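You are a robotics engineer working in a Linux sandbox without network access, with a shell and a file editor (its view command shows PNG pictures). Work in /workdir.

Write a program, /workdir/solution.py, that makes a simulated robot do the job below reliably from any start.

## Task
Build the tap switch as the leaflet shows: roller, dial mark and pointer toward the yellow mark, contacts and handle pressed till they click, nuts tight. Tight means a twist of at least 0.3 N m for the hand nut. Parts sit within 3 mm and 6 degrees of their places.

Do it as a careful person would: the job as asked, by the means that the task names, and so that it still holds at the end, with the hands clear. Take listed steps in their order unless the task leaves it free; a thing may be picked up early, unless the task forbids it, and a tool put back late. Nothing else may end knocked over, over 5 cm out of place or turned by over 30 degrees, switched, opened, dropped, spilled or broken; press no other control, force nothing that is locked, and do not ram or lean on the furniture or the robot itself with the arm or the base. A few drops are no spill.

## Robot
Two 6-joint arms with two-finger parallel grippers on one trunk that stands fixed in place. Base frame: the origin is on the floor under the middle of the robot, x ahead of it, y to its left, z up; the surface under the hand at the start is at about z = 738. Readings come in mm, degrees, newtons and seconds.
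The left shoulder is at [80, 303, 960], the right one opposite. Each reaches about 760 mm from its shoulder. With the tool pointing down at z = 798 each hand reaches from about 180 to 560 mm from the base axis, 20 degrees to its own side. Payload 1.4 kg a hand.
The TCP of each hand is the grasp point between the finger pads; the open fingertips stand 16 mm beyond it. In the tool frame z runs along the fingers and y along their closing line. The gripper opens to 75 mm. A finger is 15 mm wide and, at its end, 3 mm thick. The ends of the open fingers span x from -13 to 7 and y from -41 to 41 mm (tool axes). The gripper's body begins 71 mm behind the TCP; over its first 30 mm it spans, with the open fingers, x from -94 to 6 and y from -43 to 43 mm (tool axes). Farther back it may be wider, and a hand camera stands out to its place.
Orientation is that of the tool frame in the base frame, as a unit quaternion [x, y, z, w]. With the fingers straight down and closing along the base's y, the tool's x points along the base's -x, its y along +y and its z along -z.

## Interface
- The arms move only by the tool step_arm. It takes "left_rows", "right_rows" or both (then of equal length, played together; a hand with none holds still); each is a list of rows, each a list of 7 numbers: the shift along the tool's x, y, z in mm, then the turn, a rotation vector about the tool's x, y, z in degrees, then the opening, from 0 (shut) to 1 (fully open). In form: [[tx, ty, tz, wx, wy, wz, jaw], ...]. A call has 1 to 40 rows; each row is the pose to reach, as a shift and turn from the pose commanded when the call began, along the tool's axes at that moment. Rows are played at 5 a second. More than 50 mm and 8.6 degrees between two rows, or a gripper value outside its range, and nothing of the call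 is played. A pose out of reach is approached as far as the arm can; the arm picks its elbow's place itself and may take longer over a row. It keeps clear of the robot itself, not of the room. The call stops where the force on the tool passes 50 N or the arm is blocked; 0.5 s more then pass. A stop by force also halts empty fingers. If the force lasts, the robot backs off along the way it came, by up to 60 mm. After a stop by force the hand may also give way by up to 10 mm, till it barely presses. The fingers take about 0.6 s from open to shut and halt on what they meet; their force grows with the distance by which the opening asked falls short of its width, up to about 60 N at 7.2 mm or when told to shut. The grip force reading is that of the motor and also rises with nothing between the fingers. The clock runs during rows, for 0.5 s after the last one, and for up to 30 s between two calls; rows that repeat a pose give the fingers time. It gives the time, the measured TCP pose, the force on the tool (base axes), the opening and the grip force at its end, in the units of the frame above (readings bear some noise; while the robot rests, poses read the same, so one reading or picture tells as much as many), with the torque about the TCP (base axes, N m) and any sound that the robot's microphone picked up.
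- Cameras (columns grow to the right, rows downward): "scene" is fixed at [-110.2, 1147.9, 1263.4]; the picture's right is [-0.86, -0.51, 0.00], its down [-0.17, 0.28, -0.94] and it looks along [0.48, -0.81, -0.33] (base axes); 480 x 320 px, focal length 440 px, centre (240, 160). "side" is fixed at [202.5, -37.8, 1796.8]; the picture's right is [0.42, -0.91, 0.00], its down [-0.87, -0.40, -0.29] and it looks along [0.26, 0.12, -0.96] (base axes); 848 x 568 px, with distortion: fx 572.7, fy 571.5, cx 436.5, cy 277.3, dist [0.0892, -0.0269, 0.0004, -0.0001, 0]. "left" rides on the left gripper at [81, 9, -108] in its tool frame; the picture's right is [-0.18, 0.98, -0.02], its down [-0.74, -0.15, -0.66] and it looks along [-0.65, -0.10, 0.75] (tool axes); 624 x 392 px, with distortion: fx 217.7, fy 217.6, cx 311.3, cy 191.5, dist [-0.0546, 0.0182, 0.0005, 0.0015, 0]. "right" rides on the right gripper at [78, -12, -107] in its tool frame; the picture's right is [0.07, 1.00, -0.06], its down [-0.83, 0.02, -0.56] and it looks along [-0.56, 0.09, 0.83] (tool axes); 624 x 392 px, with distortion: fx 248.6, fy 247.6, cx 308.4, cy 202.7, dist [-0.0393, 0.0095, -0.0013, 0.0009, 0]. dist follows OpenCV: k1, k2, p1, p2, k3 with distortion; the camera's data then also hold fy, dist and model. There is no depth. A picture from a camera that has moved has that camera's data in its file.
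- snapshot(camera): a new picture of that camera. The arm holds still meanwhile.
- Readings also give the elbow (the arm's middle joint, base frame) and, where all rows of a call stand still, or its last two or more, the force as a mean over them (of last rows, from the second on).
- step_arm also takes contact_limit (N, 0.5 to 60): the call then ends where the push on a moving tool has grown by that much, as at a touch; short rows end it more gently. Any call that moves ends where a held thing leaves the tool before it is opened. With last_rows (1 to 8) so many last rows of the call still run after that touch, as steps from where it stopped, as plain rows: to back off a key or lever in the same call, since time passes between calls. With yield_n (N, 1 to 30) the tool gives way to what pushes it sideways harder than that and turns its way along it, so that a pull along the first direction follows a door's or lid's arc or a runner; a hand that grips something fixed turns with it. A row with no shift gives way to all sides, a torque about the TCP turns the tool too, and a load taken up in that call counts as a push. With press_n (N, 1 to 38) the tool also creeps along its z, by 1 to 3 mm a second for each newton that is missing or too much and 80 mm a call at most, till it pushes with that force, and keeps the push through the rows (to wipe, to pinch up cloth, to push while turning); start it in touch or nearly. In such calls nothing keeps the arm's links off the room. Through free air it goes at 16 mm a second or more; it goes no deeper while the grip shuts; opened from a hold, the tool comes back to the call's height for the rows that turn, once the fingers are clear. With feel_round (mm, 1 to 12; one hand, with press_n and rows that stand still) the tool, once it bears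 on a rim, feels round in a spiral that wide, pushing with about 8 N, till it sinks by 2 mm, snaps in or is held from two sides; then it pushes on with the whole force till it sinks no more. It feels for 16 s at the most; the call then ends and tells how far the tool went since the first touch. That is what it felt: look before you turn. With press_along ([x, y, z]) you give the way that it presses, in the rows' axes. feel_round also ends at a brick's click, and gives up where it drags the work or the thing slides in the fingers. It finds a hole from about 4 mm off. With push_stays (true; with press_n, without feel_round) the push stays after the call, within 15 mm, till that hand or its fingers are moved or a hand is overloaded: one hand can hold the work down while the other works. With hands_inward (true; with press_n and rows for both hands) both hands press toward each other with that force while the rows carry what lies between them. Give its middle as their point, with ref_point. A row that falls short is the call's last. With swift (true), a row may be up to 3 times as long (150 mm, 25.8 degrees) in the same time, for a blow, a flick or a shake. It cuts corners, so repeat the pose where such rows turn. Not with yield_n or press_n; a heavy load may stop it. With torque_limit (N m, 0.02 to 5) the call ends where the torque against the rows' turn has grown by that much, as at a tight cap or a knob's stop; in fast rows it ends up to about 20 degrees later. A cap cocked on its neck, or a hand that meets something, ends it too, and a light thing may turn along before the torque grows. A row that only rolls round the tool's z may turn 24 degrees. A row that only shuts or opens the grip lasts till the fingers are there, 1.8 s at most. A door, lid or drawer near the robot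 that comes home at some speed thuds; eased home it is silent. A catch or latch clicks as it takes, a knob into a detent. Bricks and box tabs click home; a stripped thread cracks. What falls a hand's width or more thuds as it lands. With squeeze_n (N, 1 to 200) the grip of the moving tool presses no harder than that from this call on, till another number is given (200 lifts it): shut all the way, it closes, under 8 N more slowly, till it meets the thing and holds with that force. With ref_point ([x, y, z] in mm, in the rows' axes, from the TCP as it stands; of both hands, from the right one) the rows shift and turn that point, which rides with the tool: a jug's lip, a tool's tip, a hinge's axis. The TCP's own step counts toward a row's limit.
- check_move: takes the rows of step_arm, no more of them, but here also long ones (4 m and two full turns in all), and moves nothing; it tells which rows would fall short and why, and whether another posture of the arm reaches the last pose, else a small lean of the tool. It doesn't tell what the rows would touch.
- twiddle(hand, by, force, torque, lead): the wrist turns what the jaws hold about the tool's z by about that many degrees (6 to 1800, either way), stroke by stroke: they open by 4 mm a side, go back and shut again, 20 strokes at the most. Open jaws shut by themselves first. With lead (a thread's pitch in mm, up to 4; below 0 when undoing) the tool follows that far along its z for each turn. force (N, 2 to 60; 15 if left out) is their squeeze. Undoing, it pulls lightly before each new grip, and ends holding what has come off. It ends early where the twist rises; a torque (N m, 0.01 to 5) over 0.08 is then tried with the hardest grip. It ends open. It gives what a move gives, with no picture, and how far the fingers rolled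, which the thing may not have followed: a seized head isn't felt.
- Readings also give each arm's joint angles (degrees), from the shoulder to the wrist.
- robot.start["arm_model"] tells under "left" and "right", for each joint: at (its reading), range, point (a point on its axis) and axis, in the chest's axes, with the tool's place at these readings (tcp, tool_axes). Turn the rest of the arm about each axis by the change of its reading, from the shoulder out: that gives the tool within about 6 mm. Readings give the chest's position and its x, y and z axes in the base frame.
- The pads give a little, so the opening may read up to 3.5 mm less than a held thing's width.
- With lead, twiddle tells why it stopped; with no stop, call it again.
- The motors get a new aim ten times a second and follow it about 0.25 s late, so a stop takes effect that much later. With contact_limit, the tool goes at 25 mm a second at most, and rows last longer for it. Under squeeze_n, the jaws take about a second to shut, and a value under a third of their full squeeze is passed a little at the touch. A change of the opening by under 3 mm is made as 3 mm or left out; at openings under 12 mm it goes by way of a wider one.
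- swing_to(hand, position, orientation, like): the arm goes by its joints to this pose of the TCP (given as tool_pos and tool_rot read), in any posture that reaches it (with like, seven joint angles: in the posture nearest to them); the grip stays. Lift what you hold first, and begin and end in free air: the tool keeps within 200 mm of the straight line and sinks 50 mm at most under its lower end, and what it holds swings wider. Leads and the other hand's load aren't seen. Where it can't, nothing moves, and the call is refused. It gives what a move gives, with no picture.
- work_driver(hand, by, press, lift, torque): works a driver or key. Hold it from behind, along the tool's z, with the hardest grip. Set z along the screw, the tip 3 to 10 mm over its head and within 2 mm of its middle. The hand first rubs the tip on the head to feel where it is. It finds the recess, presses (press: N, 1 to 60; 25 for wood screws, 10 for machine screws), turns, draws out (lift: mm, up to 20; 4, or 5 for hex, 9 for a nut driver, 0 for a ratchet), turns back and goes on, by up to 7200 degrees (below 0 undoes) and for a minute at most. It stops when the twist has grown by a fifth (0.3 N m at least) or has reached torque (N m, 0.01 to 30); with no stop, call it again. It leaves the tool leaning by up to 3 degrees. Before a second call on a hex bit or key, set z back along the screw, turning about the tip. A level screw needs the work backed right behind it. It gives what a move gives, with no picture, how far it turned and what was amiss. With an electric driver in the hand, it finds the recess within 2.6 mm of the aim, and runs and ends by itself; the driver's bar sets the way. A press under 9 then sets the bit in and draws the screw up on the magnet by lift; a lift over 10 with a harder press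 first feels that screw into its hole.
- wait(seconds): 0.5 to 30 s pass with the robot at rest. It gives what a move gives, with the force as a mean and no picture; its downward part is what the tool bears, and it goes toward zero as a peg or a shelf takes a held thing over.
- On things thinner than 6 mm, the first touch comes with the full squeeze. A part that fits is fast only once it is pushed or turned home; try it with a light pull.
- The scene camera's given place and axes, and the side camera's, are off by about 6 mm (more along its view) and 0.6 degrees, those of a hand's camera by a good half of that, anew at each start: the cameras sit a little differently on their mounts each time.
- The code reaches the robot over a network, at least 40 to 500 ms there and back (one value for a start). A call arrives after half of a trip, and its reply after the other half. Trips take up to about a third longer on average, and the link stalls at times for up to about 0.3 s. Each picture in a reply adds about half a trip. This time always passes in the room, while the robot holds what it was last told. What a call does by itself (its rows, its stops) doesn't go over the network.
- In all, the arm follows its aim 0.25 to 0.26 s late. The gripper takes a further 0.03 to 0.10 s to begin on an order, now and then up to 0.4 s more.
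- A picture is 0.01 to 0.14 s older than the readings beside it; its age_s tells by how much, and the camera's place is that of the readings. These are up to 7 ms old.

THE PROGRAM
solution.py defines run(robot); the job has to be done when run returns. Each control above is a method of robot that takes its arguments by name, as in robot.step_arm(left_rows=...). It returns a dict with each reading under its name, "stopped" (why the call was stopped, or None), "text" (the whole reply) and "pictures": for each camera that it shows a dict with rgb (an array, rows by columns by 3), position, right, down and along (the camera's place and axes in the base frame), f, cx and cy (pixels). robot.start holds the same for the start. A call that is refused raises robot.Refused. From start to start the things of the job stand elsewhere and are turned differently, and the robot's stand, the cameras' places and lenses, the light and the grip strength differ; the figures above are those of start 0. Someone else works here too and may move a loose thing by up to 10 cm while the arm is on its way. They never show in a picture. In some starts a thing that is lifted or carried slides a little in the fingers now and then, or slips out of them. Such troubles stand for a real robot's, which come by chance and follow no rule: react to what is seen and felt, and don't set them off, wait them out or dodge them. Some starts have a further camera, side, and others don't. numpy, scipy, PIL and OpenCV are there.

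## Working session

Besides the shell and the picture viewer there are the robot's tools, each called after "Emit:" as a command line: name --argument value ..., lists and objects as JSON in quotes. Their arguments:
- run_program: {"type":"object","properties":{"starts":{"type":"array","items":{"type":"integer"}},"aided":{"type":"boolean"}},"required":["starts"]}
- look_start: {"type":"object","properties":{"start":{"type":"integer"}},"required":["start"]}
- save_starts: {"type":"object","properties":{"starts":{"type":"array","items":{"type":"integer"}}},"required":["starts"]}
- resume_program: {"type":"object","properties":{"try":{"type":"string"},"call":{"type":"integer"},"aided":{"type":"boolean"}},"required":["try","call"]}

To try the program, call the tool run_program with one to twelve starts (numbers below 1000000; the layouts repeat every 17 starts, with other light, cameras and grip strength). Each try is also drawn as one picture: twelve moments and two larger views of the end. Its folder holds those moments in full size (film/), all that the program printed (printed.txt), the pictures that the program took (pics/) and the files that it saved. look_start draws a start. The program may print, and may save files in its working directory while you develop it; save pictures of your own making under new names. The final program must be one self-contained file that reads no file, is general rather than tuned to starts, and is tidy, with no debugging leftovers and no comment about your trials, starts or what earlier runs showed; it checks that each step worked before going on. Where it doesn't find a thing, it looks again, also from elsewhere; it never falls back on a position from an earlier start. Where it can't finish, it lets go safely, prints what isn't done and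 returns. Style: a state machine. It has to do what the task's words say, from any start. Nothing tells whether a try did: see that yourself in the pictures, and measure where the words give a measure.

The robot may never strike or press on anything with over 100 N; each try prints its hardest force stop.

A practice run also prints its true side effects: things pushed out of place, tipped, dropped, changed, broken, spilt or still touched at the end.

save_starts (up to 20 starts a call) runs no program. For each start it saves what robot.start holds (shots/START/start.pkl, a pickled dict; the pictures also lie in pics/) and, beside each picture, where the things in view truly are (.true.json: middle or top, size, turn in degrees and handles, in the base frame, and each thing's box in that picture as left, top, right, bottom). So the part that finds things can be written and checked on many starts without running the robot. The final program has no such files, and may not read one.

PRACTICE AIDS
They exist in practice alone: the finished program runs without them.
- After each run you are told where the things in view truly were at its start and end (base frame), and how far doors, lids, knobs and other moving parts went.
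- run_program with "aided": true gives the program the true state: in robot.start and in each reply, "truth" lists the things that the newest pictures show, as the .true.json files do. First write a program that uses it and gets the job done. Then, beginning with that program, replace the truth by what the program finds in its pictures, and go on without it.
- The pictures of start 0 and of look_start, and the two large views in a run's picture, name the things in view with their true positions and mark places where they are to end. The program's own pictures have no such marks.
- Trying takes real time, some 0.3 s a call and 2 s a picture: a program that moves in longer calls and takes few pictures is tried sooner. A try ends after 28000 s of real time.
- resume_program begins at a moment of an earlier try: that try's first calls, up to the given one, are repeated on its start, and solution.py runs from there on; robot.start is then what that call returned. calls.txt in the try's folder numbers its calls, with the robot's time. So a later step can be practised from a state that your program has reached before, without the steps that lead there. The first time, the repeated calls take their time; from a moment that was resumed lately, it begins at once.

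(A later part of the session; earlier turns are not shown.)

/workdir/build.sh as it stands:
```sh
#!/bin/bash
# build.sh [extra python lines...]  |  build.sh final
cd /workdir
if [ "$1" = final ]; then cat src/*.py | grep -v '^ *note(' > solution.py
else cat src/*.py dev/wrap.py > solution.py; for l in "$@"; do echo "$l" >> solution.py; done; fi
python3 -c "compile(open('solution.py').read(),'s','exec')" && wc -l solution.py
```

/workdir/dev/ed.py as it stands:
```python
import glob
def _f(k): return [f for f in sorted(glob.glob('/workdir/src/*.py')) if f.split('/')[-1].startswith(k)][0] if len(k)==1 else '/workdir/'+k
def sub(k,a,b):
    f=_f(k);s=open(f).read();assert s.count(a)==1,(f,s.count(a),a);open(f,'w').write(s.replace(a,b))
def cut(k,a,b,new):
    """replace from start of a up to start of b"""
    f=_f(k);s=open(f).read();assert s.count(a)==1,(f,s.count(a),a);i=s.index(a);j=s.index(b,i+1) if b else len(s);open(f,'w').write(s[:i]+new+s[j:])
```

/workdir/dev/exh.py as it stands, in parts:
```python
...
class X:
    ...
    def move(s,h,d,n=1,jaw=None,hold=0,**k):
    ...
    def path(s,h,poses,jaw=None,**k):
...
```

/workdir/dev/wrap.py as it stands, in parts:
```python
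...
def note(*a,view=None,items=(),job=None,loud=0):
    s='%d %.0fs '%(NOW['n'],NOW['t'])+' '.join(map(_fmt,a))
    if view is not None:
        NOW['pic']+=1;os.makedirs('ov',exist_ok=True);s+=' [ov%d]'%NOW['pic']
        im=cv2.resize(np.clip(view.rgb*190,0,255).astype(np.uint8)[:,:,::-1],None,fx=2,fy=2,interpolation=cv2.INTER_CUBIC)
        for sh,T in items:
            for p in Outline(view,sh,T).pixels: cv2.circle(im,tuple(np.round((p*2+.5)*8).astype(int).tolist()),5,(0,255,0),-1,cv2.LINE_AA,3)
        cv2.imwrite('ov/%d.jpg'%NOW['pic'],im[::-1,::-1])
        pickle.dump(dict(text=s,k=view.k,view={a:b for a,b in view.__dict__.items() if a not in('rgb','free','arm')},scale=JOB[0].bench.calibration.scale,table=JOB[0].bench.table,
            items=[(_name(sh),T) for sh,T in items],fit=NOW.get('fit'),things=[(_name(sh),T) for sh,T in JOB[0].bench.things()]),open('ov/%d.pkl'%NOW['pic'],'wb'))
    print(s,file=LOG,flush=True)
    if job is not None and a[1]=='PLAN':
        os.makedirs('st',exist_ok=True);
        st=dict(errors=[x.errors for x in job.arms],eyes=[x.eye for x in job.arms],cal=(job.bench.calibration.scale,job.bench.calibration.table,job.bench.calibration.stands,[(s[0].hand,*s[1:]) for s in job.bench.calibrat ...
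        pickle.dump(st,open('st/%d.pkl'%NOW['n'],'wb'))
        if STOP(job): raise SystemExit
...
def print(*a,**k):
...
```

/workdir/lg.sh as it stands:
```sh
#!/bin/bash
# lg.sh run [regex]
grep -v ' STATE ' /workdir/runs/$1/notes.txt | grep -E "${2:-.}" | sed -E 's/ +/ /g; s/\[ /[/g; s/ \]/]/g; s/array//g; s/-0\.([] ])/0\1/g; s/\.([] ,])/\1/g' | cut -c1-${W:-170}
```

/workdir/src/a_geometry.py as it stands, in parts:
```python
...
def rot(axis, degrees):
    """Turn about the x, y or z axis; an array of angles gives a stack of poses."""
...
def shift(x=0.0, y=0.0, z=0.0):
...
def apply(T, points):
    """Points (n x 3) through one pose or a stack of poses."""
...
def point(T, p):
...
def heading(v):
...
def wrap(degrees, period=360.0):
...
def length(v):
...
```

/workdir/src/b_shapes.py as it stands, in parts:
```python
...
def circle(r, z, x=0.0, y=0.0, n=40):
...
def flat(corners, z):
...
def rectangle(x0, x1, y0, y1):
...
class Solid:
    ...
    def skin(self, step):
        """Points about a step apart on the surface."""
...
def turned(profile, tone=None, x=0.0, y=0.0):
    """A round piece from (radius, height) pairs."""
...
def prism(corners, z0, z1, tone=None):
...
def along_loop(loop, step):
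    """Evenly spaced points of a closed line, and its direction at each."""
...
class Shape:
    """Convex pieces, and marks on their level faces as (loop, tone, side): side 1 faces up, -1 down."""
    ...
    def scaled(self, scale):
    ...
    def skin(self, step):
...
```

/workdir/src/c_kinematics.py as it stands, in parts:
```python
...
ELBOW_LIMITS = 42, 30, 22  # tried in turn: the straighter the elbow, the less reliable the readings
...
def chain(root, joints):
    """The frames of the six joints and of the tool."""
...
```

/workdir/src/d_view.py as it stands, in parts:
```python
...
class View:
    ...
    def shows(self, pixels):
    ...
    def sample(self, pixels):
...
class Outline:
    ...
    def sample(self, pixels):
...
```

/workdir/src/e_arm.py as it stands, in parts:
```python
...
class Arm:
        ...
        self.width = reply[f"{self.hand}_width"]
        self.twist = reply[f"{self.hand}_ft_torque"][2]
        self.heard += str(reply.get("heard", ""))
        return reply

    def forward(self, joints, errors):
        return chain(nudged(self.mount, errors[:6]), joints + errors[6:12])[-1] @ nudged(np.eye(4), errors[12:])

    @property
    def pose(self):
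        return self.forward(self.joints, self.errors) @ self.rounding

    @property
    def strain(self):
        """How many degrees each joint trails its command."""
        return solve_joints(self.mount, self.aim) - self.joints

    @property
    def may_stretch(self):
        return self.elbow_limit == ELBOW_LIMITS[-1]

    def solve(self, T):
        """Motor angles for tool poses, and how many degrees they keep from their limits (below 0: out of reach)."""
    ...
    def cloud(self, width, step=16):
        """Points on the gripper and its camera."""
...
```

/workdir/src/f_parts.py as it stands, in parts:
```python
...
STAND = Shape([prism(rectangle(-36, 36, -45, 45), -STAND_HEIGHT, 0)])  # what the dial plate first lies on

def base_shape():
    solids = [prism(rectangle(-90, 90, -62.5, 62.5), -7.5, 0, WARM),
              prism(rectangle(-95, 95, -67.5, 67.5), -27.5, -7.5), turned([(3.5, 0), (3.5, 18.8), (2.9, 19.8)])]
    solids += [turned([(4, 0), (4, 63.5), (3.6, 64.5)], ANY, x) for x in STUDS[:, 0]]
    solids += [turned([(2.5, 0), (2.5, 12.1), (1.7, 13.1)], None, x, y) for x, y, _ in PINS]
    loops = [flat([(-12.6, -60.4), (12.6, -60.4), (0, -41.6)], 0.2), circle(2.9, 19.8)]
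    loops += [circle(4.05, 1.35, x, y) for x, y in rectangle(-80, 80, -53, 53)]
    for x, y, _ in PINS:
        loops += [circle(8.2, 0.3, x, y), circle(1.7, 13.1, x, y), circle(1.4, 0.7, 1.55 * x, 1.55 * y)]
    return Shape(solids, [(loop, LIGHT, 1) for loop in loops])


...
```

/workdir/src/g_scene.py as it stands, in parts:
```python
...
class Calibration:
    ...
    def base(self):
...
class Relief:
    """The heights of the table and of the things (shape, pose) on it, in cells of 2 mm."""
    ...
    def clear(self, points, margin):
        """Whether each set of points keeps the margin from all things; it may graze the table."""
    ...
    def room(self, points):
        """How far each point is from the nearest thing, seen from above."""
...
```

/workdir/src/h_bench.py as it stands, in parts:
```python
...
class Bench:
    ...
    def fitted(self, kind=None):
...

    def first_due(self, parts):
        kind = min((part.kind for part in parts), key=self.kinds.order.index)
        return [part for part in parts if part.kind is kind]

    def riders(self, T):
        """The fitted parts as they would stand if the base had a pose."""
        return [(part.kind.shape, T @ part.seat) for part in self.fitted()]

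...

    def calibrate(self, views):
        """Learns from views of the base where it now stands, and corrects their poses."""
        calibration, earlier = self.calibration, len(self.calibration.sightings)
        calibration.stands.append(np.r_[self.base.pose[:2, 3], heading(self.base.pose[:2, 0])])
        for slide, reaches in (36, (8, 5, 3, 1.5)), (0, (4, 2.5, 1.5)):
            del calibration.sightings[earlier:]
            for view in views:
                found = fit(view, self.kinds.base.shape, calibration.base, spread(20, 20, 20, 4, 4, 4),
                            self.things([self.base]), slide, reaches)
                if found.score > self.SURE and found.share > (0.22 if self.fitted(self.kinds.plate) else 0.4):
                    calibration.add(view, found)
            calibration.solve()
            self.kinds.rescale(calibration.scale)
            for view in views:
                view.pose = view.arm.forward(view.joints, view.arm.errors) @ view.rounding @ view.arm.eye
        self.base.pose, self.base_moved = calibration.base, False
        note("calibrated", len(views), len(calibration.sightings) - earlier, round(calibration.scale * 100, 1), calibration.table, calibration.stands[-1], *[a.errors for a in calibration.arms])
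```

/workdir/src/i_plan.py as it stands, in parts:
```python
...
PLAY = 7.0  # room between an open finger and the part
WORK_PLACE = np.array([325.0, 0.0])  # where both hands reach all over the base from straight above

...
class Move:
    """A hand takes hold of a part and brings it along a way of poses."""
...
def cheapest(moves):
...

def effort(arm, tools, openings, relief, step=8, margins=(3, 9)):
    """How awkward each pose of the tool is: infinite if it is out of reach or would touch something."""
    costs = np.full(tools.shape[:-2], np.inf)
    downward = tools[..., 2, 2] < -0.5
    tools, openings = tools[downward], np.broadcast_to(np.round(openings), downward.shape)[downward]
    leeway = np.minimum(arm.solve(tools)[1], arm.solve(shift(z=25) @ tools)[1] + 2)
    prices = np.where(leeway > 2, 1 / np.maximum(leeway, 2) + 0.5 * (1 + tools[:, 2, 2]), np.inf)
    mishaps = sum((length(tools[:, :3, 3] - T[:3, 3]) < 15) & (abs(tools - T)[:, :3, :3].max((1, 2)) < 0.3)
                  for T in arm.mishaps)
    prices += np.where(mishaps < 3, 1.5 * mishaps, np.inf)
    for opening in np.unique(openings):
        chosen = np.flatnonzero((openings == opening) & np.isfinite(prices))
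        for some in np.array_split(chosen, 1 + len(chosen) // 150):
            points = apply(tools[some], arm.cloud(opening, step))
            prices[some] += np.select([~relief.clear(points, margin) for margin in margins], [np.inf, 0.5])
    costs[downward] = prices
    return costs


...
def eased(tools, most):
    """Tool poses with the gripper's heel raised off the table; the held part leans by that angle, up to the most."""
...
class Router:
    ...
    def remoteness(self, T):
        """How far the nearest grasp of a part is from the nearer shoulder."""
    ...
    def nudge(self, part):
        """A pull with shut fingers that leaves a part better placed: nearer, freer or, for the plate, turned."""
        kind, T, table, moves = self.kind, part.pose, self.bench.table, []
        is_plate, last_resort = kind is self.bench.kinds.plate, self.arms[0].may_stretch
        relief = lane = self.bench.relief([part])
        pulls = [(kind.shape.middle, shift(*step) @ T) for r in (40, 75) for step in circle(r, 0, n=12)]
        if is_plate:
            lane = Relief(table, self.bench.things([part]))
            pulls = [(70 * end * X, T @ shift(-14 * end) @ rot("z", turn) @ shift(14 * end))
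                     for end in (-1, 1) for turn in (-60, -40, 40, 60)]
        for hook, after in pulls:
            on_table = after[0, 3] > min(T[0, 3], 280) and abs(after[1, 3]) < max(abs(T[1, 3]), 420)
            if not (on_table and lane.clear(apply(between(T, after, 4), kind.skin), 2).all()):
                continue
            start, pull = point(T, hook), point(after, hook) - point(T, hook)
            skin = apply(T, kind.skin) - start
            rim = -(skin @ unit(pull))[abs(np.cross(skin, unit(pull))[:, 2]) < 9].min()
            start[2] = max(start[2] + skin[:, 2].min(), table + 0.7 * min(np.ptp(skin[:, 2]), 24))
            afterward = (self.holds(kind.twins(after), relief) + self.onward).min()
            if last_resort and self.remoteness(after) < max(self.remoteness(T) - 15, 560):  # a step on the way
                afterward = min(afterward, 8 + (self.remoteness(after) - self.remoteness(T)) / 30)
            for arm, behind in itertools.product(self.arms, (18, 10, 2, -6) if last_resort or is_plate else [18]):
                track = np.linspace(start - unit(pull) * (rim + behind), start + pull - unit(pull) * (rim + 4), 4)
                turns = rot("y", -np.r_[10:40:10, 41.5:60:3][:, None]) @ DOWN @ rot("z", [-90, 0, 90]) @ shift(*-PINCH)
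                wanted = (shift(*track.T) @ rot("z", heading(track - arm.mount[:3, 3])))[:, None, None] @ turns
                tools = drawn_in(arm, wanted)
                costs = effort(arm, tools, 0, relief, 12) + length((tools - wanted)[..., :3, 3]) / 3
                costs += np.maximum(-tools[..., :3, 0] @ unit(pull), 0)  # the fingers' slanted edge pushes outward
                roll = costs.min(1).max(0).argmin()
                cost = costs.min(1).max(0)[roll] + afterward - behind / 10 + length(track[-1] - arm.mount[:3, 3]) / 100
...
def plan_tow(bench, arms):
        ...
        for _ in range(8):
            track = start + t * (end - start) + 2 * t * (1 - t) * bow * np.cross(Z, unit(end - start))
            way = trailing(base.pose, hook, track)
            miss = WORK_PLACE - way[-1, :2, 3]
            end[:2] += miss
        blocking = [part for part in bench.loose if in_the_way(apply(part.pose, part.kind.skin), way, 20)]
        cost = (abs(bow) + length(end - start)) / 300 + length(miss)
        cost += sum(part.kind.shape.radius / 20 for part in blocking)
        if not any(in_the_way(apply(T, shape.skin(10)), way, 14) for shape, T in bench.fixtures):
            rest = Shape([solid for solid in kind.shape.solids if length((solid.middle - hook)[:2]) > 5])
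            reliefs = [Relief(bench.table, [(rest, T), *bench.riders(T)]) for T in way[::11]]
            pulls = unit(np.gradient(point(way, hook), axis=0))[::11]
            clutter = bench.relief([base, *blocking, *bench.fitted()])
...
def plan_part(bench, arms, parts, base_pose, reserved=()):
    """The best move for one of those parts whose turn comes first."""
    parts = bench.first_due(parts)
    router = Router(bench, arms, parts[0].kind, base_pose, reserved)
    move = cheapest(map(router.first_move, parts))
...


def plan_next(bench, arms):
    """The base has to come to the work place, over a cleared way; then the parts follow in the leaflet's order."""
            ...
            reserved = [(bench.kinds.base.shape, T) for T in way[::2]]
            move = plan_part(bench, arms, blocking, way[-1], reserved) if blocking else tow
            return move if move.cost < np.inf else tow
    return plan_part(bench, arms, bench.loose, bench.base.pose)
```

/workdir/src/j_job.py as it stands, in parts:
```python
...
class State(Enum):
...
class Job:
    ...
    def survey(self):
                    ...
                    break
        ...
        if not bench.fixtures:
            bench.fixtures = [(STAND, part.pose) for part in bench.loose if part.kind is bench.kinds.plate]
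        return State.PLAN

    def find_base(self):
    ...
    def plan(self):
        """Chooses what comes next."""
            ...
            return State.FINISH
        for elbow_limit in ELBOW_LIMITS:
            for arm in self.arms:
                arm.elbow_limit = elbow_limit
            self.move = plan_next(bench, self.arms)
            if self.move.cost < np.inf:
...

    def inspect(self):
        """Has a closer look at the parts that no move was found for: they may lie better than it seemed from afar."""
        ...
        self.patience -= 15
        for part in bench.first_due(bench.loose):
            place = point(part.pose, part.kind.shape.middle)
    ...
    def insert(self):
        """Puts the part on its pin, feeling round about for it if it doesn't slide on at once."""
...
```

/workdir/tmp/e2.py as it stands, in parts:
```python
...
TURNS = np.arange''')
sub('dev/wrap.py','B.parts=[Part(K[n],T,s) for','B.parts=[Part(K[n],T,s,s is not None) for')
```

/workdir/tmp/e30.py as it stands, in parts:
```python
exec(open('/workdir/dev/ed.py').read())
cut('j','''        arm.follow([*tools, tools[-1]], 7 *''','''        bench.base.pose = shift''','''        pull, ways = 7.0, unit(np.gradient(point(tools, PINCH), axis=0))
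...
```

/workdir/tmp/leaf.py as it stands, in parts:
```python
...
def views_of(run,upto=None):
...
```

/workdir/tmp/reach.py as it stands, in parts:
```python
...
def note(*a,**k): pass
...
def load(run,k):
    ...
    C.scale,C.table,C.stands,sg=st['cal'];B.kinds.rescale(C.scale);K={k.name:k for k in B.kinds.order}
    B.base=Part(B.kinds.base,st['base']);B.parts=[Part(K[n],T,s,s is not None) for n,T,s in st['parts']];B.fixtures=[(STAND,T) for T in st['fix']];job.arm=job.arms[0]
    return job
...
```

View /workdir/tmp/a.png

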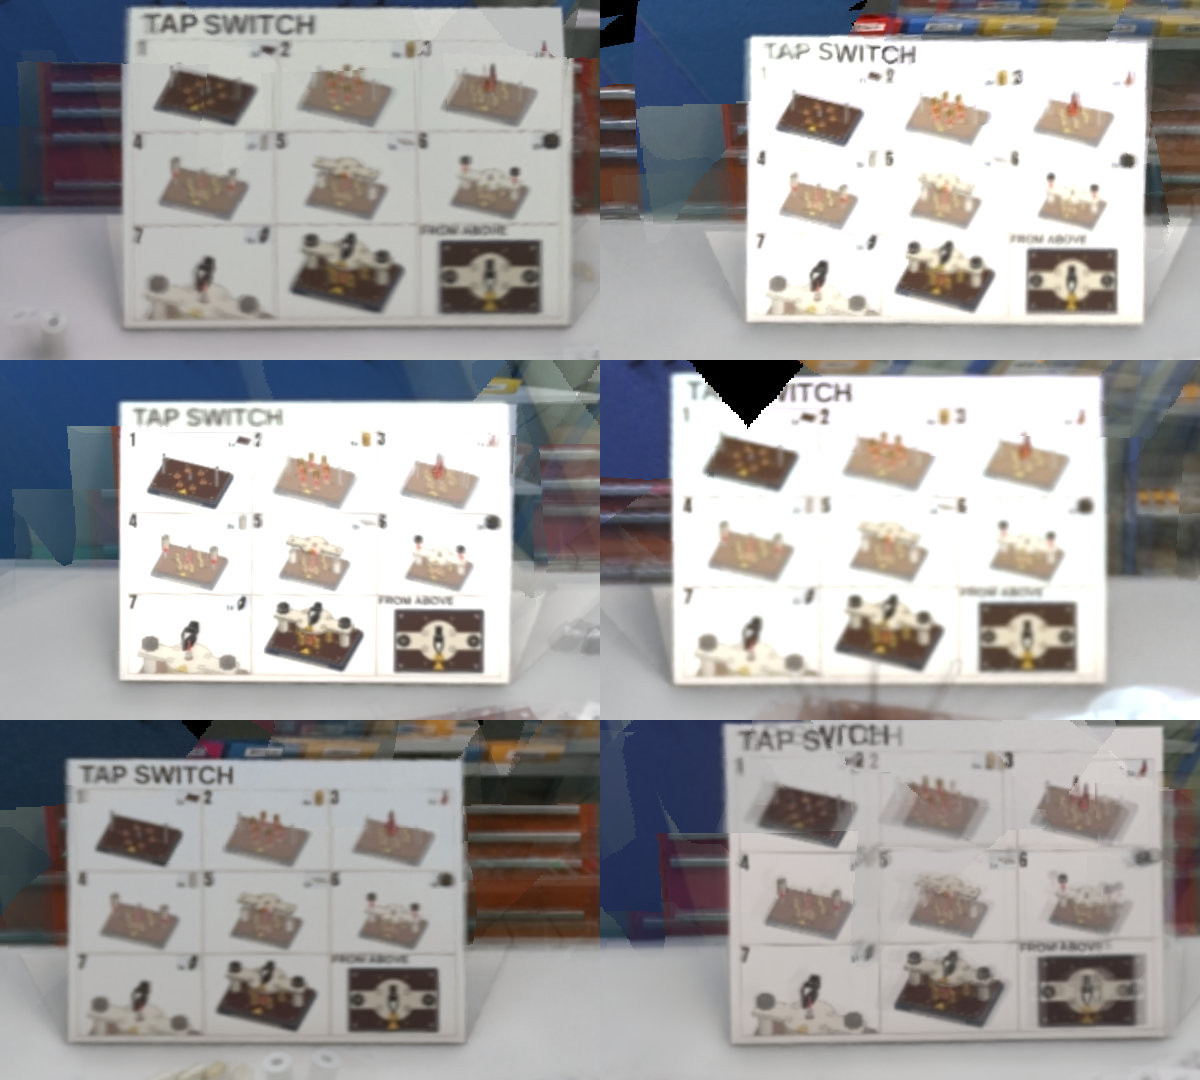

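```bash
cd /workdir && cp -r src tmp/src_036 && cat > /tmp/e3.py <<'EOF'
import sys;sys.path.insert(0,'/workdir/dev')
from ed import *
sub('f','''

def base_shape():''','''
# The leaflet's frame lies in the middle of its foot, with x pointing behind it. It leans back, like a stair.
LEAFLET = Shape([prism(rectangle(x, 190, -210, 210), 0, 1.73 * (x + 5)) for x in range(0, 150, 5)])
SHEET = rot("z", -90) @ rot("x", 60)
PICTURES = [(134 * column + u, 136 + 87 * row + v) for column, row in np.ndindex(3, 3) - np.ones(2)
            for u, v in rectangle(-28, 28, -14, 12)]


def base_shape():''')
cut('f','PICTURES = ','\n\n\ndef base_shape','''PRINTED = [(u + du, v + dv) for u in (-134, 0, 134) for v in (46, 134, 222) for du, dv in rectangle(-28, 28, -13, 12)]
BLANK = [*itertools.product((-198, -76, -60, 60, 76, 198), (46, 134, 222)),
         *itertools.product((-160, -108, -26, 26, 108, 160), (99, 184, 258))]''')
sub('h','''    def calibrate(self, views):''','''    def discover_leaflet(self, views):
        """Adds the leaflet to the fixtures, where the views best show its nine pictures and the blank between them."""
        sheet = apply(SHEET, flat(PRINTED + BLANK, 0))
        guesses = np.mgrid[600:841:20, -360:361:20, -20:21:10, 95:106:10].reshape(4, -1).T  # x, y, turn, size in %
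        for step in 1, 0.6, 0.3, 0.15, 0:
            poses = shift(*guesses.T[:2], self.table) @ rot("z", guesses[:, 2])
            points, votes, total = apply(poses, guesses[:, 3, None, None] / 100 * sheet), 0.0, 0.5
            for view in views:
                pixels = view.pixels(points)
                votes, total = votes + view.shows(pixels) * view.sample(pixels).min(-1), total + view.shows(pixels)
            printed, blank = np.hsplit(votes / total, [len(PRINTED)])
            contrast = blank.mean(1) - blank.std(1) - printed.mean(1)
            best = contrast.argmax()
            found = LEAFLET.scaled(guesses[best, 3] / 100), poses[best]
            note("leaflet", guesses[best], contrast[best] * 100) if step in (0, 1) else 0
            guesses = guesses[best] + step * (np.mgrid[:5, :5, :5, :5].reshape(4, -1).T - 2) * (10, 10, 4, 4)
        if contrast[best] > 0.08:
            self.fixtures.append(found)

    def calibrate(self, views):''')
sub('j','''if part.kind is bench.kinds.plate]
''','''if part.kind is bench.kinds.plate]
            bench.discover_leaflet(views)
''')
sub('i','''apply(T, shape.skin(10)), way, 14)''','''apply(T, shape.solids[0].skin(20)), way, 14)''')
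sub('i','''            move = plan_part(bench, arms, blocking, way[-1], reserved) if blocking else tow
            return move if move.cost < np.inf else tow
    return plan_part(bench, arms, bench.loose, bench.base.pose)''','''            groups = ([part for part in blocking if part.kind is kind] for kind in bench.kinds.order)
            return first_possible((plan_part(bench, arms, parts, way[-1], reserved) for parts in groups if parts), tow)
    return plan_part(bench, arms, bench.due, bench.base.pose)


def plan_freeing(bench, arms):
    """A move that takes away the nearest of the neighbours that hem in a part whose turn it is."""
    middles = np.array([point(part.pose, part.kind.shape.middle) for part in bench.due])
    reserved = [(Shape([turned([(70, 0), (70, 10)])]), shift(*middle)) for middle in middles]
    gaps = {part: length((apply(part.pose, part.kind.skin)[:, None] - middles)[..., :2]).min()
            for part in bench.loose if part not in bench.due}
    return first_possible(plan_part(bench, arms, [part], bench.base.pose, reserved)
                          for part in sorted(gaps, key=gaps.get) if gaps[part] < 70)''')
sub('i','''    """The best move for one of those parts whose turn comes first."""
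    parts = bench.first_due(parts)
''','''    """The best move for one of some parts of a kind."""
''')
sub('i','''def effort(''','''def first_possible(moves, otherwise=Move(np.inf)):
    return next((move for move in moves if move.cost < np.inf), otherwise)


def effort(''')
cut('h','    def first_due','    def riders','''    @property
    def due(self):
        """The loose parts whose turn comes first."""
        kind = min((part.kind for part in self.loose), key=self.kinds.order.index)
        return [part for part in self.loose if part.kind is kind]

''')
sub('j','bench.first_due(bench.loose)','bench.due')
sub('j','''        for elbow_limit in ELBOW_LIMITS:
''','''        for planner, elbow_limit in itertools.product((plan_next, plan_freeing), ELBOW_LIMITS):
''')
sub('j','self.move = plan_next(bench, self.arms)','self.move = planner(bench, self.arms)')
sub('dev/wrap.py','fix=[T for _,T in job.bench.fixtures]','fix=[T for s,T in job.bench.fixtures if s is STAND],leaf=[(s.radius/LEAFLET.radius,T) for s,T in job.bench.fixtures if s is not STAND]')
sub('tmp/reach.py',"for T in st['fix']]","for T in st['fix']]+[(LEAFLET.scaled(s),T) for s,T in st.get('leaf',[])]")
sub('dev/wrap.py',"for T in st['fix']]","for T in st['fix']]+[(LEAFLET.scaled(s),T) for s,T in st.get('leaf',[])]")
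EOF
python3 /tmp/e3.py && cat > tmp/leaf3.py <<'EOF'
import sys,time;sys.path.insert(0,'tmp')
from leaf import *
import reach
msgs=[]
reach.note=lambda *a,**k: msgs.append(' '.join(str(np.round(x,1)) for x in a[1:]))
ims=[]
for r in sorted(glob.glob('runs/036_*')+glob.glob('runs/029_*')+glob.glob('runs/028_*')+glob.glob('runs/034_*')):
    run=r.split('/')[1]
    if not glob.glob(r+'/lk/*.png'): continue
    job,vs=views_of(run);B=job.bench;B.fixtures=[];t=time.process_time();msgs.clear();B.discover_leaflet(vs[:12])
    print(run,int(run.split('t')[-1])%17,*msgs,round(time.process_time()-t,1))
    if B.fixtures:
        s,T=B.fixtures[0];k=s.radius/LEAFLET.radius
        for f in glob.glob(r+'/st/*.pkl'):
            st=pickle.load(open(f,'rb'));st['leaf']=[(k,T)];pickle.dump(st,open(f,'wb'))
        v=vs[9] if T[1,3]<60 else vs[3];im=np.clip(v.rgb*170,0,255).astype(np.uint8)[:,:,::-1].copy()
        for p in v.pixels(apply(T@SHEET,along_loop(k*flat(rectangle(-210,210,0,300),0),8)[0])): cv2.circle(im,tuple(int(x) for x in p),2,(0,255,0),-1)
        ims.append(cv2.resize(im[::-1,::-1],(312,196),interpolation=cv2.INTER_AREA))
ims=ims[-20:];ims+=[ims[0]*0]*(-len(ims)%5)
cv2.imwrite('tmp/a.png',np.vstack([np.hstack(ims[i:i+5]) for i in range(0,len(ims),5)]))
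EOF
python3 tmp/leaf3.py | sed -E 's/ +/ /g'
```

```text
028_start20 3 [740 180 10 105] 11.3 [737. 180. 5.4 106.2] 20.9 1.0
028_start28 11 [ 720 -100 0 95] 30.6 [ 727. -108.5 2.4 91.6] 48.1 1.1
028_start31 14 [720 20 -10 105] 0.1 [709. 1.5 -4.8 101. ] 21.4 1.0
028_start32 15 [700 40 0 105] 22.9 [697. 33. 0. 103.2] 31.2 1.0
028_start42 8 [680 220 0 95] 33.3 [671.5 214.5 3.4 92.8] 43.0 1.0
028_start51 0 [700 100 0 105] 32.9 [690. 104.5 0. 105.6] 40.7 1.0
028_start52 1 [740 80 0 95] 16.0 [740. 62.5 4.8 96.2] 29.9 1.0
028_start61 10 [800 0 0 95] 20.9 [798.5 1.5 1.2 93.2] 23.6 0.9
029_start70 2 [720 -40 -10 95] 21.6 [707. -42.5 -7.8 93.8] 40.1 0.9
029_start72 4 [720 220 0 95] 19.3 [719. 210. 3.4 93.8] 30.4 1.0
029_start73 5 [720 60 0 105] 20.6 [720. 58.5 1.8 108.6] 25.6 1.0
029_start74 6 [ 720 -140 0 105] 14.9 [ 718.5 -143. 5.2 103.4] 33.7 0.9
029_start75 7 [720 20 -10 105] 21.3 [713. 17. -6.6 103.2] 33.6 0.9
029_start77 9 [ 660 -120 0 95] 21.6 [ 670. -124.5 -2.8 93.2] 33.0 0.9
029_start80 12 [700 80 0 95] 23.5 [701.5 73. 0. 96.2] 39.0 0.9
029_start81 13 [680 40 0 95] 26.9 [683. 38.5 -2.8 98.4] 44.3 0.9
029_start84 16 [740 -40 -10 95] 16.6 [737. -44.5 -2.4 94.4] 43.4 0.9
034_start70 2 [720 -40 -10 95] 24.3 [708.5 -42.5 -8.4 93.2] 39.5 0.9
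034_start72 4 [720 220 0 95] 20.3 [717.5 205.5 5.8 93.8] 30.4 1.0
034_start85 0 [700 100 0 105] 32.7 [691. 108.5 -1.2 105.6] 41.8 0.9
034_start88 3 [740 180 0 105] 20.0 [740. 178.5 5.8 105.6] 32.4 1.0
034_start96 11 [ 720 -100 0 95] 24.4 [ 725.5 -110. 3. 93.8] 35.9 1.0
034_start99 14 [720 20 -10 105] 5.6 [714. 0. -4.8 103.8] 16.0 1.0
036_start103 1 [740 60 0 95] 12.5 [740. 68.5 3. 96.2] 25.8 1.0
036_start104 2 [720 -40 -10 95] 26.8 [710. -42.5 -7.8 93.8] 45.2 1.0
036_start105 3 [760 180 10 105] 11.9 [743. 184.5 4.2 106.8] 23.6 1.0
036_start106 4 [720 220 0 95] 22.1 [714.5 211.5 3.4 95. ] 33.2 1.0
036_start107 5 [720 60 0 105] 18.1 [723. 55.5 3. 108. ] 26.0 1.0
036_start108 6 [ 720 -140 0 105] 18.2 [ 720. -143. 4.6 102.8] 37.5 1.0
036_start110 8 [680 220 0 95] 35.3 [667. 213. 1.6 92.2] 49.0 1.0
036_start133 14 [720 20 -10 105] 5.3 [711.5 4.5 -7.8 101. ] 22.3 1.0
036_start135 16 [740 -40 0 95] 12.0 [741.5 -43. -2.8 94.4] 29.8 1.0
036_start136 0 [700 100 0 105] 24.6 [691. 104. 0. 106.2] 32.2 1.0
```

View /workdir/tmp/a.png

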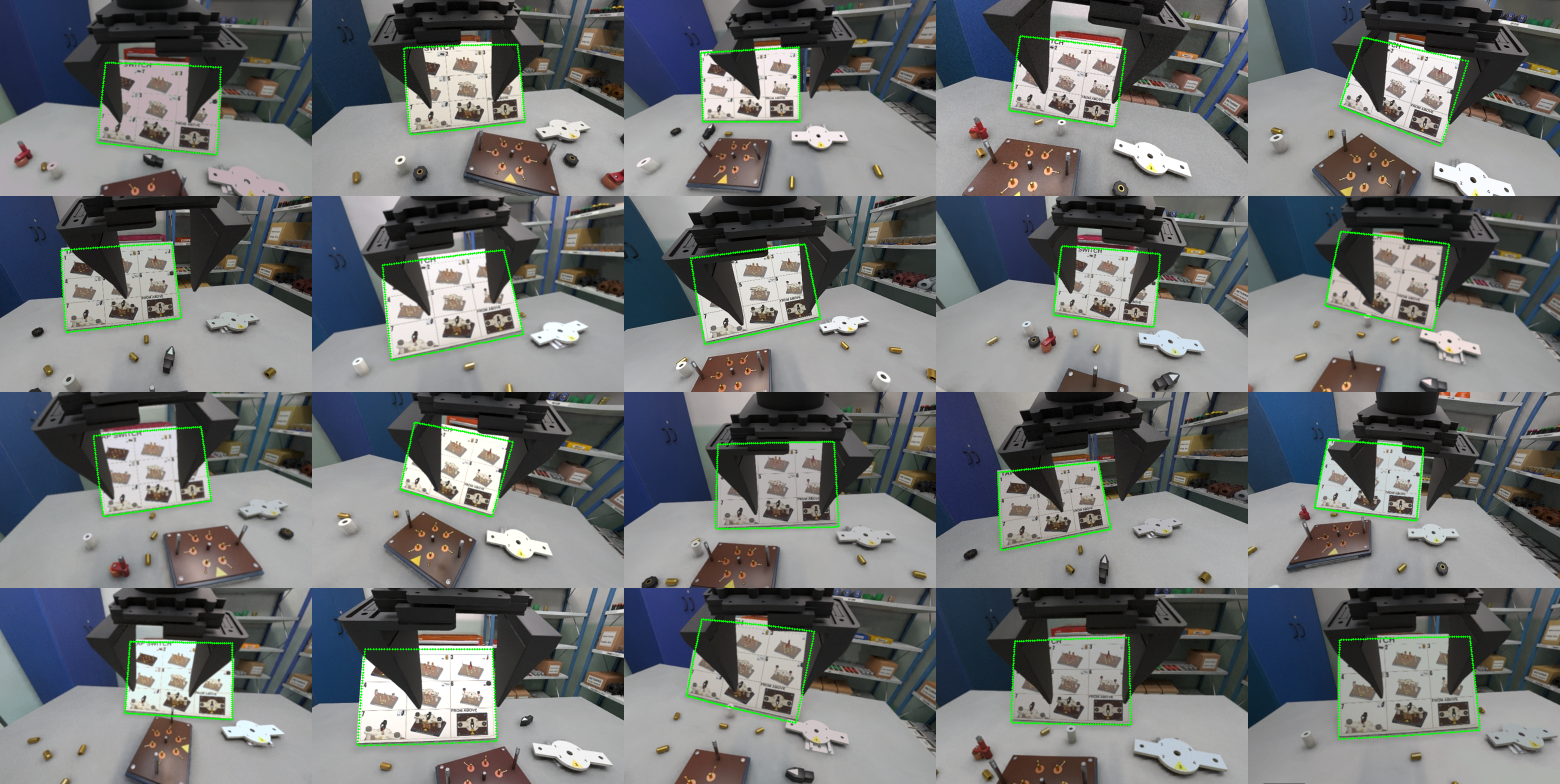

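```bash
cd /workdir && python3 - <<'EOF'
import sys;sys.path.insert(0,'/workdir/dev')
from ed import *
sub('h','-360:361:20, -20:21:10,','-360:361:15, -21:22:7,')
EOF
cat > tmp/replan.py <<'EOF'
import sys,time;sys.path.insert(0,'tmp')
from reach import *
def desc(job):
    for p in job.bench.fitted(): p.fast=True
    s=job.plan();m=job.move
    if s not in (State.APPROACH,State.TOW): return s.name,0
    d=round(heading(m.outcome[:2,3]-m.part.pose[:2,3])) if isinstance(m,Nudge) else ''
    return f"{m.arm.hand[0]} {m.part.kind.name} {type(m).__name__}{d} t{m.arm.elbow_limit} {m.part.pose[:2,3].round().astype(int)}",round(float(m.cost),1)
for run in sys.argv[1:]:
  for k in sorted(int(f.split('/')[-1][:-4]) for f in glob.glob(f'runs/{run}/st/*.pkl')):
    job=load(run,k);B=job.bench
    if not B.loose or not B.complete: continue
    R=Relief(B.table,B.fixtures[-1:])
    if min(R.room(apply(p.pose,p.kind.skin)).min() for p in B.due+[B.base] if p.pose[0,3]>500 ) >70 if any(p.pose[0,3]>500 for p in B.due+[B.base]) else True: continue
    a=desc(job);job=load(run,k);job.bench.fixtures.pop();b=desc(job)
    if a[0]!=b[0] or abs(a[1]-b[1])>.6 or 'INSP' in a[0]: print(run,k,*b,'->',*a,flush=True)
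EOF
(timeout 560 python3 tmp/replan.py 036_start136 036_start103 036_start104 036_start105 036_start106 036_start107 036_start108 029_start75 036_start110 > tmp/r1.txt 2>&1 &) ; timeout 560 python3 tmp/replan.py 029_start77 028_start61 028_start28 029_start80 029_start81 036_start133 028_start32 036_start135 > tmp/r2.txt 2>&1; sleep 15; cat tmp/r1.txt tmp/r2.txt
```

```text
036_start136 271 r contact Nudge150 t22 [ 790 -181] 10.0 -> r contact Nudge150 t22 [ 790 -181] 14.6
036_start136 280 r contact Nudge120 t42 [ 731 -157] 6.9 -> r contact Nudge-90 t42 [ 731 -157] 9.0
036_start136 288 r contact Move t42 [ 705 -112] 1.7 -> r dial plate Nudge163 t42 [ 633 -209] 5.6
```

```bash
cd /workdir && cat > /tmp/e4.py <<'EOF'
import sys;sys.path.insert(0,'/workdir/dev')
from ed import *
sub('i','''            if last_resort and self.remoteness(after) < max(self.remoteness(T) - 15, 560):  # a step on the way
                afterward = min(afterward, 8 + (self.remoteness(after) - self.remoteness(T)) / 30)
''','''            if stretched and self.remoteness(after) < max(self.remoteness(T) - 15, 560):  # a step on the way at least
                afterward = min(afterward, LAST_RESORT + self.remoteness(after) / 30)
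''')
sub('i','is_plate, last_resort =','is_plate, stretched =')
sub('i','if last_resort or is_plate','if stretched or is_plate')
sub('i','''WORK_PLACE = ''','''LAST_RESORT = 100.0  # the cost of a move that is made only if there is no other
WORK_PLACE = ''')
sub('i','[(70, 0), (70, 10)]','[(130, 0), (130, 10)]')
sub('i','gaps[part] < 70','gaps[part] < 130')
cut('j','        for planner, elbow_limit','    def inspect','''        self.move = Move(np.inf)
        for planner, elbow_limit in itertools.product((plan_next, plan_freeing), ELBOW_LIMITS):
            if self.move.cost > LAST_RESORT:
                for arm in self.arms:
                    arm.elbow_limit = elbow_limit
                self.move = cheapest([self.move, planner(bench, self.arms)])
        if self.move.cost == np.inf:
            return State.INSPECT
        return State.TOW if self.move.part is bench.base else State.APPROACH

''')
EOF
grep -q LAST_RESORT src/i_plan.py || python3 /tmp/e4.py; cat > tmp/rp1.py <<'EOF'
import sys,time;sys.path.insert(0,'tmp')
args=sys.argv[1:];sys.argv=sys.argv[:1]
from replan import *
for a in args:
    run,k=a.split(':');job=load(run,int(k));t=time.time();d=desc(job);m=job.move
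    print(a,*d,m.way[-1][:2,3] if getattr(m,'way',0) else '',round(time.time()-t,1))
EOF
python3 tmp/rp1.py 036_start136:271 036_start136:280 036_start136:302 036_start104:416 028_start42:542 035_start25:51; ./build.sh "RESUME=('036_start104',416)" "STOP=lambda job: len(job.bench.fitted())>=7"
```

```text
036_start136:271 r dial plate Nudge-146 t42 [ 633 -209] 5.6  3.3
036_start136:280 r contact Nudge-90 t42 [ 731 -157] 9.0  0.7
036_start136:302 r dial plate Nudge-147 t42 [ 635 -210] 5.5  2.7
036_start104:416 l rotor Move t42 [393 235] 1.4 [ 263.4 -138.5] 2.6
028_start42:542 r handle Nudge-120 t22 [ 746 -100] 7.2  1.9
035_start25:51 r spacer Move t42 [348  31] 1.2 [ 360. -130.] 0.7
2024 solution.py
```

Emit:
resume_program --try "036_start104" --call 416

```text
start 104: the program ran to its end; ended at 983 s after 58 calls; force stops 0; side effects: the hand isn't clear of ts rotor; picture: runs/037_start104/film.png
truly, at the start (base frame, mm): tap switch base middle [539.0, -63.0, 781.0], turned -109.0 degrees; rotor middle [412.0, 217.0, 768.0], turned 58.0 degrees; spacer middle [405.0, 97.0, 757.0], turned 156.0 degrees; spacer middle [528.0, 157.0, 757.0], turned -156.0 degrees; dial plate middle [590.0, -295.0, 752.0], turned -91.0 degrees; fixed contact middle [414.0, 12.0, 741.0], turned 16.0 degrees; fixed contact middle [610.0, 87.0, 741.0], turned -142.0 degrees; fixed contact middle [451.0, 260.0, 741.0], turned 106.0 degrees; fixed contact middle [523.0, 280.0, 741.0], turned -122.0 degrees; fixed contact middle [565.0, 216.0, 741.0], turned 92.0 degrees; fixed contact middle [462.0, 374.0, 741.0], turned 152.0 degrees; hand nut middle [395.0, 279.0, 744.0], turned -36.0 degrees; hand nut middle [378.0, -65.0, 744.0], turned 3.0 degrees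; pointer handle middle [410.0, -292.0, 747.0], turned 130.0 degrees
truly, at the end (base frame, mm): tap switch base middle [349.0, 0.0, 781.0], turned 154.0 degrees; rotor middle [355.0, 11.0, 796.0], turned 155.0 degrees; spacer middle [405.0, 97.0, 757.0], turned 156.0 degrees; spacer middle [528.0, 157.0, 757.0], turned -156.0 degrees; dial plate middle [590.0, -295.0, 752.0], turned -91.0 degrees; fixed contact middle [346.0, 36.0, 774.0], turned 113.0 degrees; fixed contact middle [379.0, 20.0, 774.0], turned 39.0 degrees; fixed contact middle [382.0, -16.0, 774.0], turned 40.0 degrees; fixed contact middle [319.0, -21.0, 774.0], turned 59.0 degrees; fixed contact middle [316.0, 16.0, 774.0], turned 50.0 degrees; fixed contact middle [352.0, -37.0, 774.0], turned 46.0 degrees; hand nut middle [360.0, 286.0, 744.0], turned -49.0 degrees; hand nut middle [412.0, -192.0, 744.0], turned -11.0 degrees; pointer handle middle [410.0, -292.0, 747.0], turned 130.0 degrees
```

```bash
cd /workdir && W=140 ./lg.sh 037_start104 'Move|Nudge| set |down|PRINT|refresh'; ./build.sh "RESUME=('036_start136',271)" "STOP=lambda job: len(job.bench.fitted())>=6"
```

```text
422 872s left rotor Move 1.4 72.6 100.0 [388.1 221.1 732.9] [-5.3 -13.4 0 -0.1 0 -7] [ov1]
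424 875s left contact Nudge 4.4 86.8 97.6 [399.4 259.4 743.4] [-0.5 0.6 0 0 0 2] [ov2]
430 890s refresh spacer 54.2 100.0 [-2.8 -12.9 0 0 0 2.2]
430 890s refresh hand nut 40.2 100.0 [-33.6 5.7 0 0 0 3.3]
434 902s right contact Move 1.7 77.9 100.0 [331.1 256.9 744] [-2.3 0.1 0 0 0 -0.1] [ov3]
435 905s down [0.1 -0.6 0.6 0.1 -0.1 0]
439 915s set [-0.6 1.1 1.1 0.3 0.4 -0.1] [270 -150 737.1] [1.1 -0.6 1.3 -6.2 -6.1 -0.1]
444 921s right contact Move 0.1 85.8 100.0 [272.4 -149.2 737.1] [2.9 -0.3 0 0 0 -3.8] [ov6]
445 923s down [-0.6 -0.4 -0.8 -0.1 0 -0.1]
460 959s left rotor Move 0.2 82.1 100.0 [388.7 218.3 732.9] [0.1 -1.5 0 -0.1 0 -1.1] [ov9]
461 962s down [0.5 -0.4 0.7 0 0 -0.1]
2024 solution.py
```

```bash
cd /workdir && ls runs/037_start104/st runs/037_start104/film | tr '\n' ' '; cat > tmp/c1.py <<'EOF'
import sys,time;sys.path.insert(0,'tmp')
from reach import *
job=load('037_start104',int(sys.argv[1]));job.plan();m=job.move;B=job.bench
T=eased(m.way[-1]@m.grasp,16);print(m.arm.hand,T)
c=apply(T,m.arm.cloud(28,8));low=c[c[:,2]<B.table+25];low=low[length(low[:,:2]-T[:2,3])>40];print(low.min(0),low.max(0),B.table)
print([p.pose[:3,3] for p in B.loose if p.kind.name=='hand nut'])
print([f[:3,3] for f in chain(m.arm.mount,m.arm.solve(T)[0])])
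EOF
python3 tmp/c1.py 430
```

```text
runs/037_start104/film: 00_0s.png 01_34s.png 02_63s.png 03_126s.png 04_166s.png 05_236s.png 06_298s.png 07_422s.png 08_521s.png 09_728s.png 10_855s.png 11_983s.png  runs/037_start104/st: 419.pkl 422.pkl 430.pkl 442.pkl 457.pkl 474.pkl right [[  -0.6    0.7   -0.4  274.6]
 [   0.6    0.7    0.4 -154.6]
 [   0.6    0.    -0.8  762.3]
 [   0.     0.     0.     1. ]]
[ 321.9 -266.8  752.3] [ 386.8 -201.9  761.3] 737.0823599944842
[array([ 374.4, -215.2,  732.9]), array([386. , 279.4, 732.9])]
[array([  60. , -299.9,  959.9]), array([  79.7, -296.5,  959.9]), array([ 260.5, -265.8, 1149.8]), array([ 396. , -242.8,  938.3]), array([ 373.4, -246.6,  868. ]), array([ 373.4, -246.6,  868. ]), array([ 289.8, -144.8,  757.4])]
```

Emit:
resume_program --try "036_start136" --call 271

```text
start 136: the program ran to its end; ended at 1327 s after 289 calls; force stops 0; side effects: none; picture: runs/038_start136/film.png
truly, at the start (base frame, mm): tap switch base middle [348.0, 56.0, 788.0], turned -5.0 degrees; rotor middle [444.0, 317.0, 774.0], turned 35.0 degrees; spacer middle [474.0, 206.0, 762.0], turned 33.0 degrees; spacer middle [651.0, 394.0, 762.0], turned -96.0 degrees; dial plate middle [620.0, -209.0, 757.0], turned -87.0 degrees; fixed contact middle [512.0, 30.0, 746.0], turned -24.0 degrees; fixed contact middle [593.0, 98.0, 746.0], turned 93.0 degrees; fixed contact middle [496.0, 265.0, 746.0], turned 99.0 degrees; fixed contact middle [761.0, -179.0, 746.0], turned 177.0 degrees; fixed contact middle [378.0, 303.0, 746.0], turned -84.0 degrees; fixed contact middle [445.0, 252.0, 746.0], turned 118.0 degrees; hand nut middle [316.0, -211.0, 748.0], turned -130.0 degrees; hand nut middle [478.0, 472.0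, 748.0], turned 45.0 degrees; pointer handle middle [410.0, -286.0, 751.0], turned -3.0 degrees
truly, at the end (base frame, mm): tap switch base middle [317.0, 0.0, 788.0], turned 28.0 degrees; rotor middle [444.0, 317.0, 774.0], turned 35.0 degrees; spacer middle [474.0, 206.0, 762.0], turned 33.0 degrees; spacer middle [651.0, 394.0, 762.0], turned -96.0 degrees; dial plate middle [306.0, 228.0, 743.0], turned 75.0 degrees; fixed contact middle [316.0, -39.0, 780.0], turned -58.0 degrees; fixed contact middle [283.0, -18.0, 780.0], turned -11.0 degrees; fixed contact middle [285.0, 20.0, 780.0], turned -34.0 degrees; fixed contact middle [350.0, -20.0, 780.0], turned 35.0 degrees; fixed contact middle [319.0, 39.0, 780.0], turned -104.0 degrees; fixed contact middle [351.0, 18.0, 780.0], turned -147.0 degrees; hand nut middle [316.0, -211.0, 748.0], turned -130.0 degrees; hand nut middle [478.0, 472.0, 748.0], turned 45.0 degrees; pointer handle middle [410.0, -286.0, 751.0], turned -3.0 degrees; leaflet middle [784.0, 107.0, 879.0], turned -89.0 degrees
```

```bash
cd /workdir && W=125 ./lg.sh 038_start136 'Move|Nudge| set |down|PRINT|inspected' | head -60
```

```text
279 611s right dial plate Nudge 5.6 45.5 40.6 [633.7 -210.4 753.8] [1.2 -1.5 -0.5 0.2 -1.4 -0.7] [ov1]
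383 879s right dial plate Move 2.0 22.0 53.6 [640.8 -230.6 750.5] [0 0 0 0 0 0] [ov2]
417 969s right dial plate Move 2.0 29.7 60.2 [641.6 -229 748.7] [2.1 0.3 -0.8 0.9 -0.4 0.4] [ov3]
487 1148s right dial plate Move 2.0 27.2 59.8 [641.6 -229.3 748.2] [0.9 0.2 -0.2 0.5 -0.1 -0.9] [ov4]
493 1165s right contact Nudge 11.4 84.0 100.0 [786.8 -178.1 744.6] [-4.4 5.9 0 0 -0.2 -0.8] [ov5]
501 1188s right contact Nudge 16.6 90.4 100.0 [782.4 -153.8 746.4] [-4 4 0 0 -0.2 -1.4] [ov6]
510 1215s right contact Nudge 20.7 90.1 100.0 [782.4 -146.9 746.4] [-5.1 9.9 0 0 0 0.7] [ov7]
518 1238s right dial plate Move 1.8 71.3 100.0 [640.8 -231.7 751.8] [0.9 0 -2.5 2.9 0 0] [ov8]
519 1240s down [0.6 0.7 1.1 -0.2 0 -0.1]
523 1250s set [-1.3 -2.1 3.3 -0.5 0.3 0] [320 230 739.1] [-1.4 -2.2 2.7 -0.5 0.3 0]
530 1267s right contact Nudge 10.5 90.4 100.0 [781.1 -153.7 746.4] [-3.8 3.3 0 0 -0.2 -2.5] [ov11]
538 1286s right contact Move 3.2 88.6 100.0 [712.6 -156.2 746.4] [-0.2 1.7 0 0 -0.3 0.8] [ov12]
539 1288s down [0.1 -0.7 0.4 -0.1 0.2 0.1]
543 1298s set [-0.2 0 1.2 -0.2 0 0.2] [480 -160 739.1] [0.1 -1.1 1.2 -8.7 -2.3 0.1]
548 1304s right contact Move 0.1 89.2 100.0 [480.8 -159.8 739.1] [1 0.2 0 0 0 2.4] [ov15]
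549 1306s down [0.4 -0.7 0.4 0.1 0 0]
```

```bash
cd /workdir && W=150 ./lg.sh 038_start136 'plate \[|refresh dial' | head -8; python3 - <<'EOF'
import cv2,numpy as np
ims=[cv2.resize(cv2.imread(f'runs/038_start136/ov/{k}.jpg'),(780,490),interpolation=cv2.INTER_AREA) for k in (2,8)]
ims+=[cv2.resize(cv2.imread(f'runs/038_start136/lk/{k}.png')[::-1,::-1],(780,490)) for k in (283,285)]
cv2.imwrite('tmp/a.png',np.vstack([np.hstack(ims[:2]),np.hstack(ims[2:])]))
EOF
```

```text
285 624s dial plate [(0.62, ([635, -234, 753]), 1.0), (0.58, ([648, -232, 739]), 1.0), (0.42, ([765, -150, 753]), 1.0)]
285 624s dial plate [(0.62, ([635, -234, 753]), 1.0), (0.58, ([648, -232, 739]), 1.0), (0.42, ([765, -150, 753]), 1.0)]
287 632s dial plate [(0.57, ([635, -234, 753]), 1.0), (0.55, ([648, -232, 739]), 1.0), (0.4, ([668, -41, 753]), 1.0)]
287 632s dial plate [(0.57, ([635, -234, 753]), 1.0), (0.55, ([648, -232, 739]), 1.0), (0.4, ([668, -41, 753]), 1.0)]
312 681s dial plate [(0.59, ([635, -232, 753]), 1.0), (0.5, ([648, -232, 739]), 1.0), (0.42, ([732, -16, 753]), 1.0)]
312 681s dial plate [(0.59, ([635, -232, 753]), 1.0), (0.5, ([648, -232, 739]), 1.0), (0.42, ([732, -16, 753]), 1.0)]
317 705s dial plate [(0.53, ([631, -232, 753]), 1.0), (0.46, ([648, -230, 739]), 1.0), (0.39, ([721, -71, 753]), 1.0)]
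317 705s dial plate [(0.53, ([631, -232, 753]), 1.0), (0.46, ([648, -230, 739]), 1.0), (0.39, ([721, -71, 753]), 1.0)]
```

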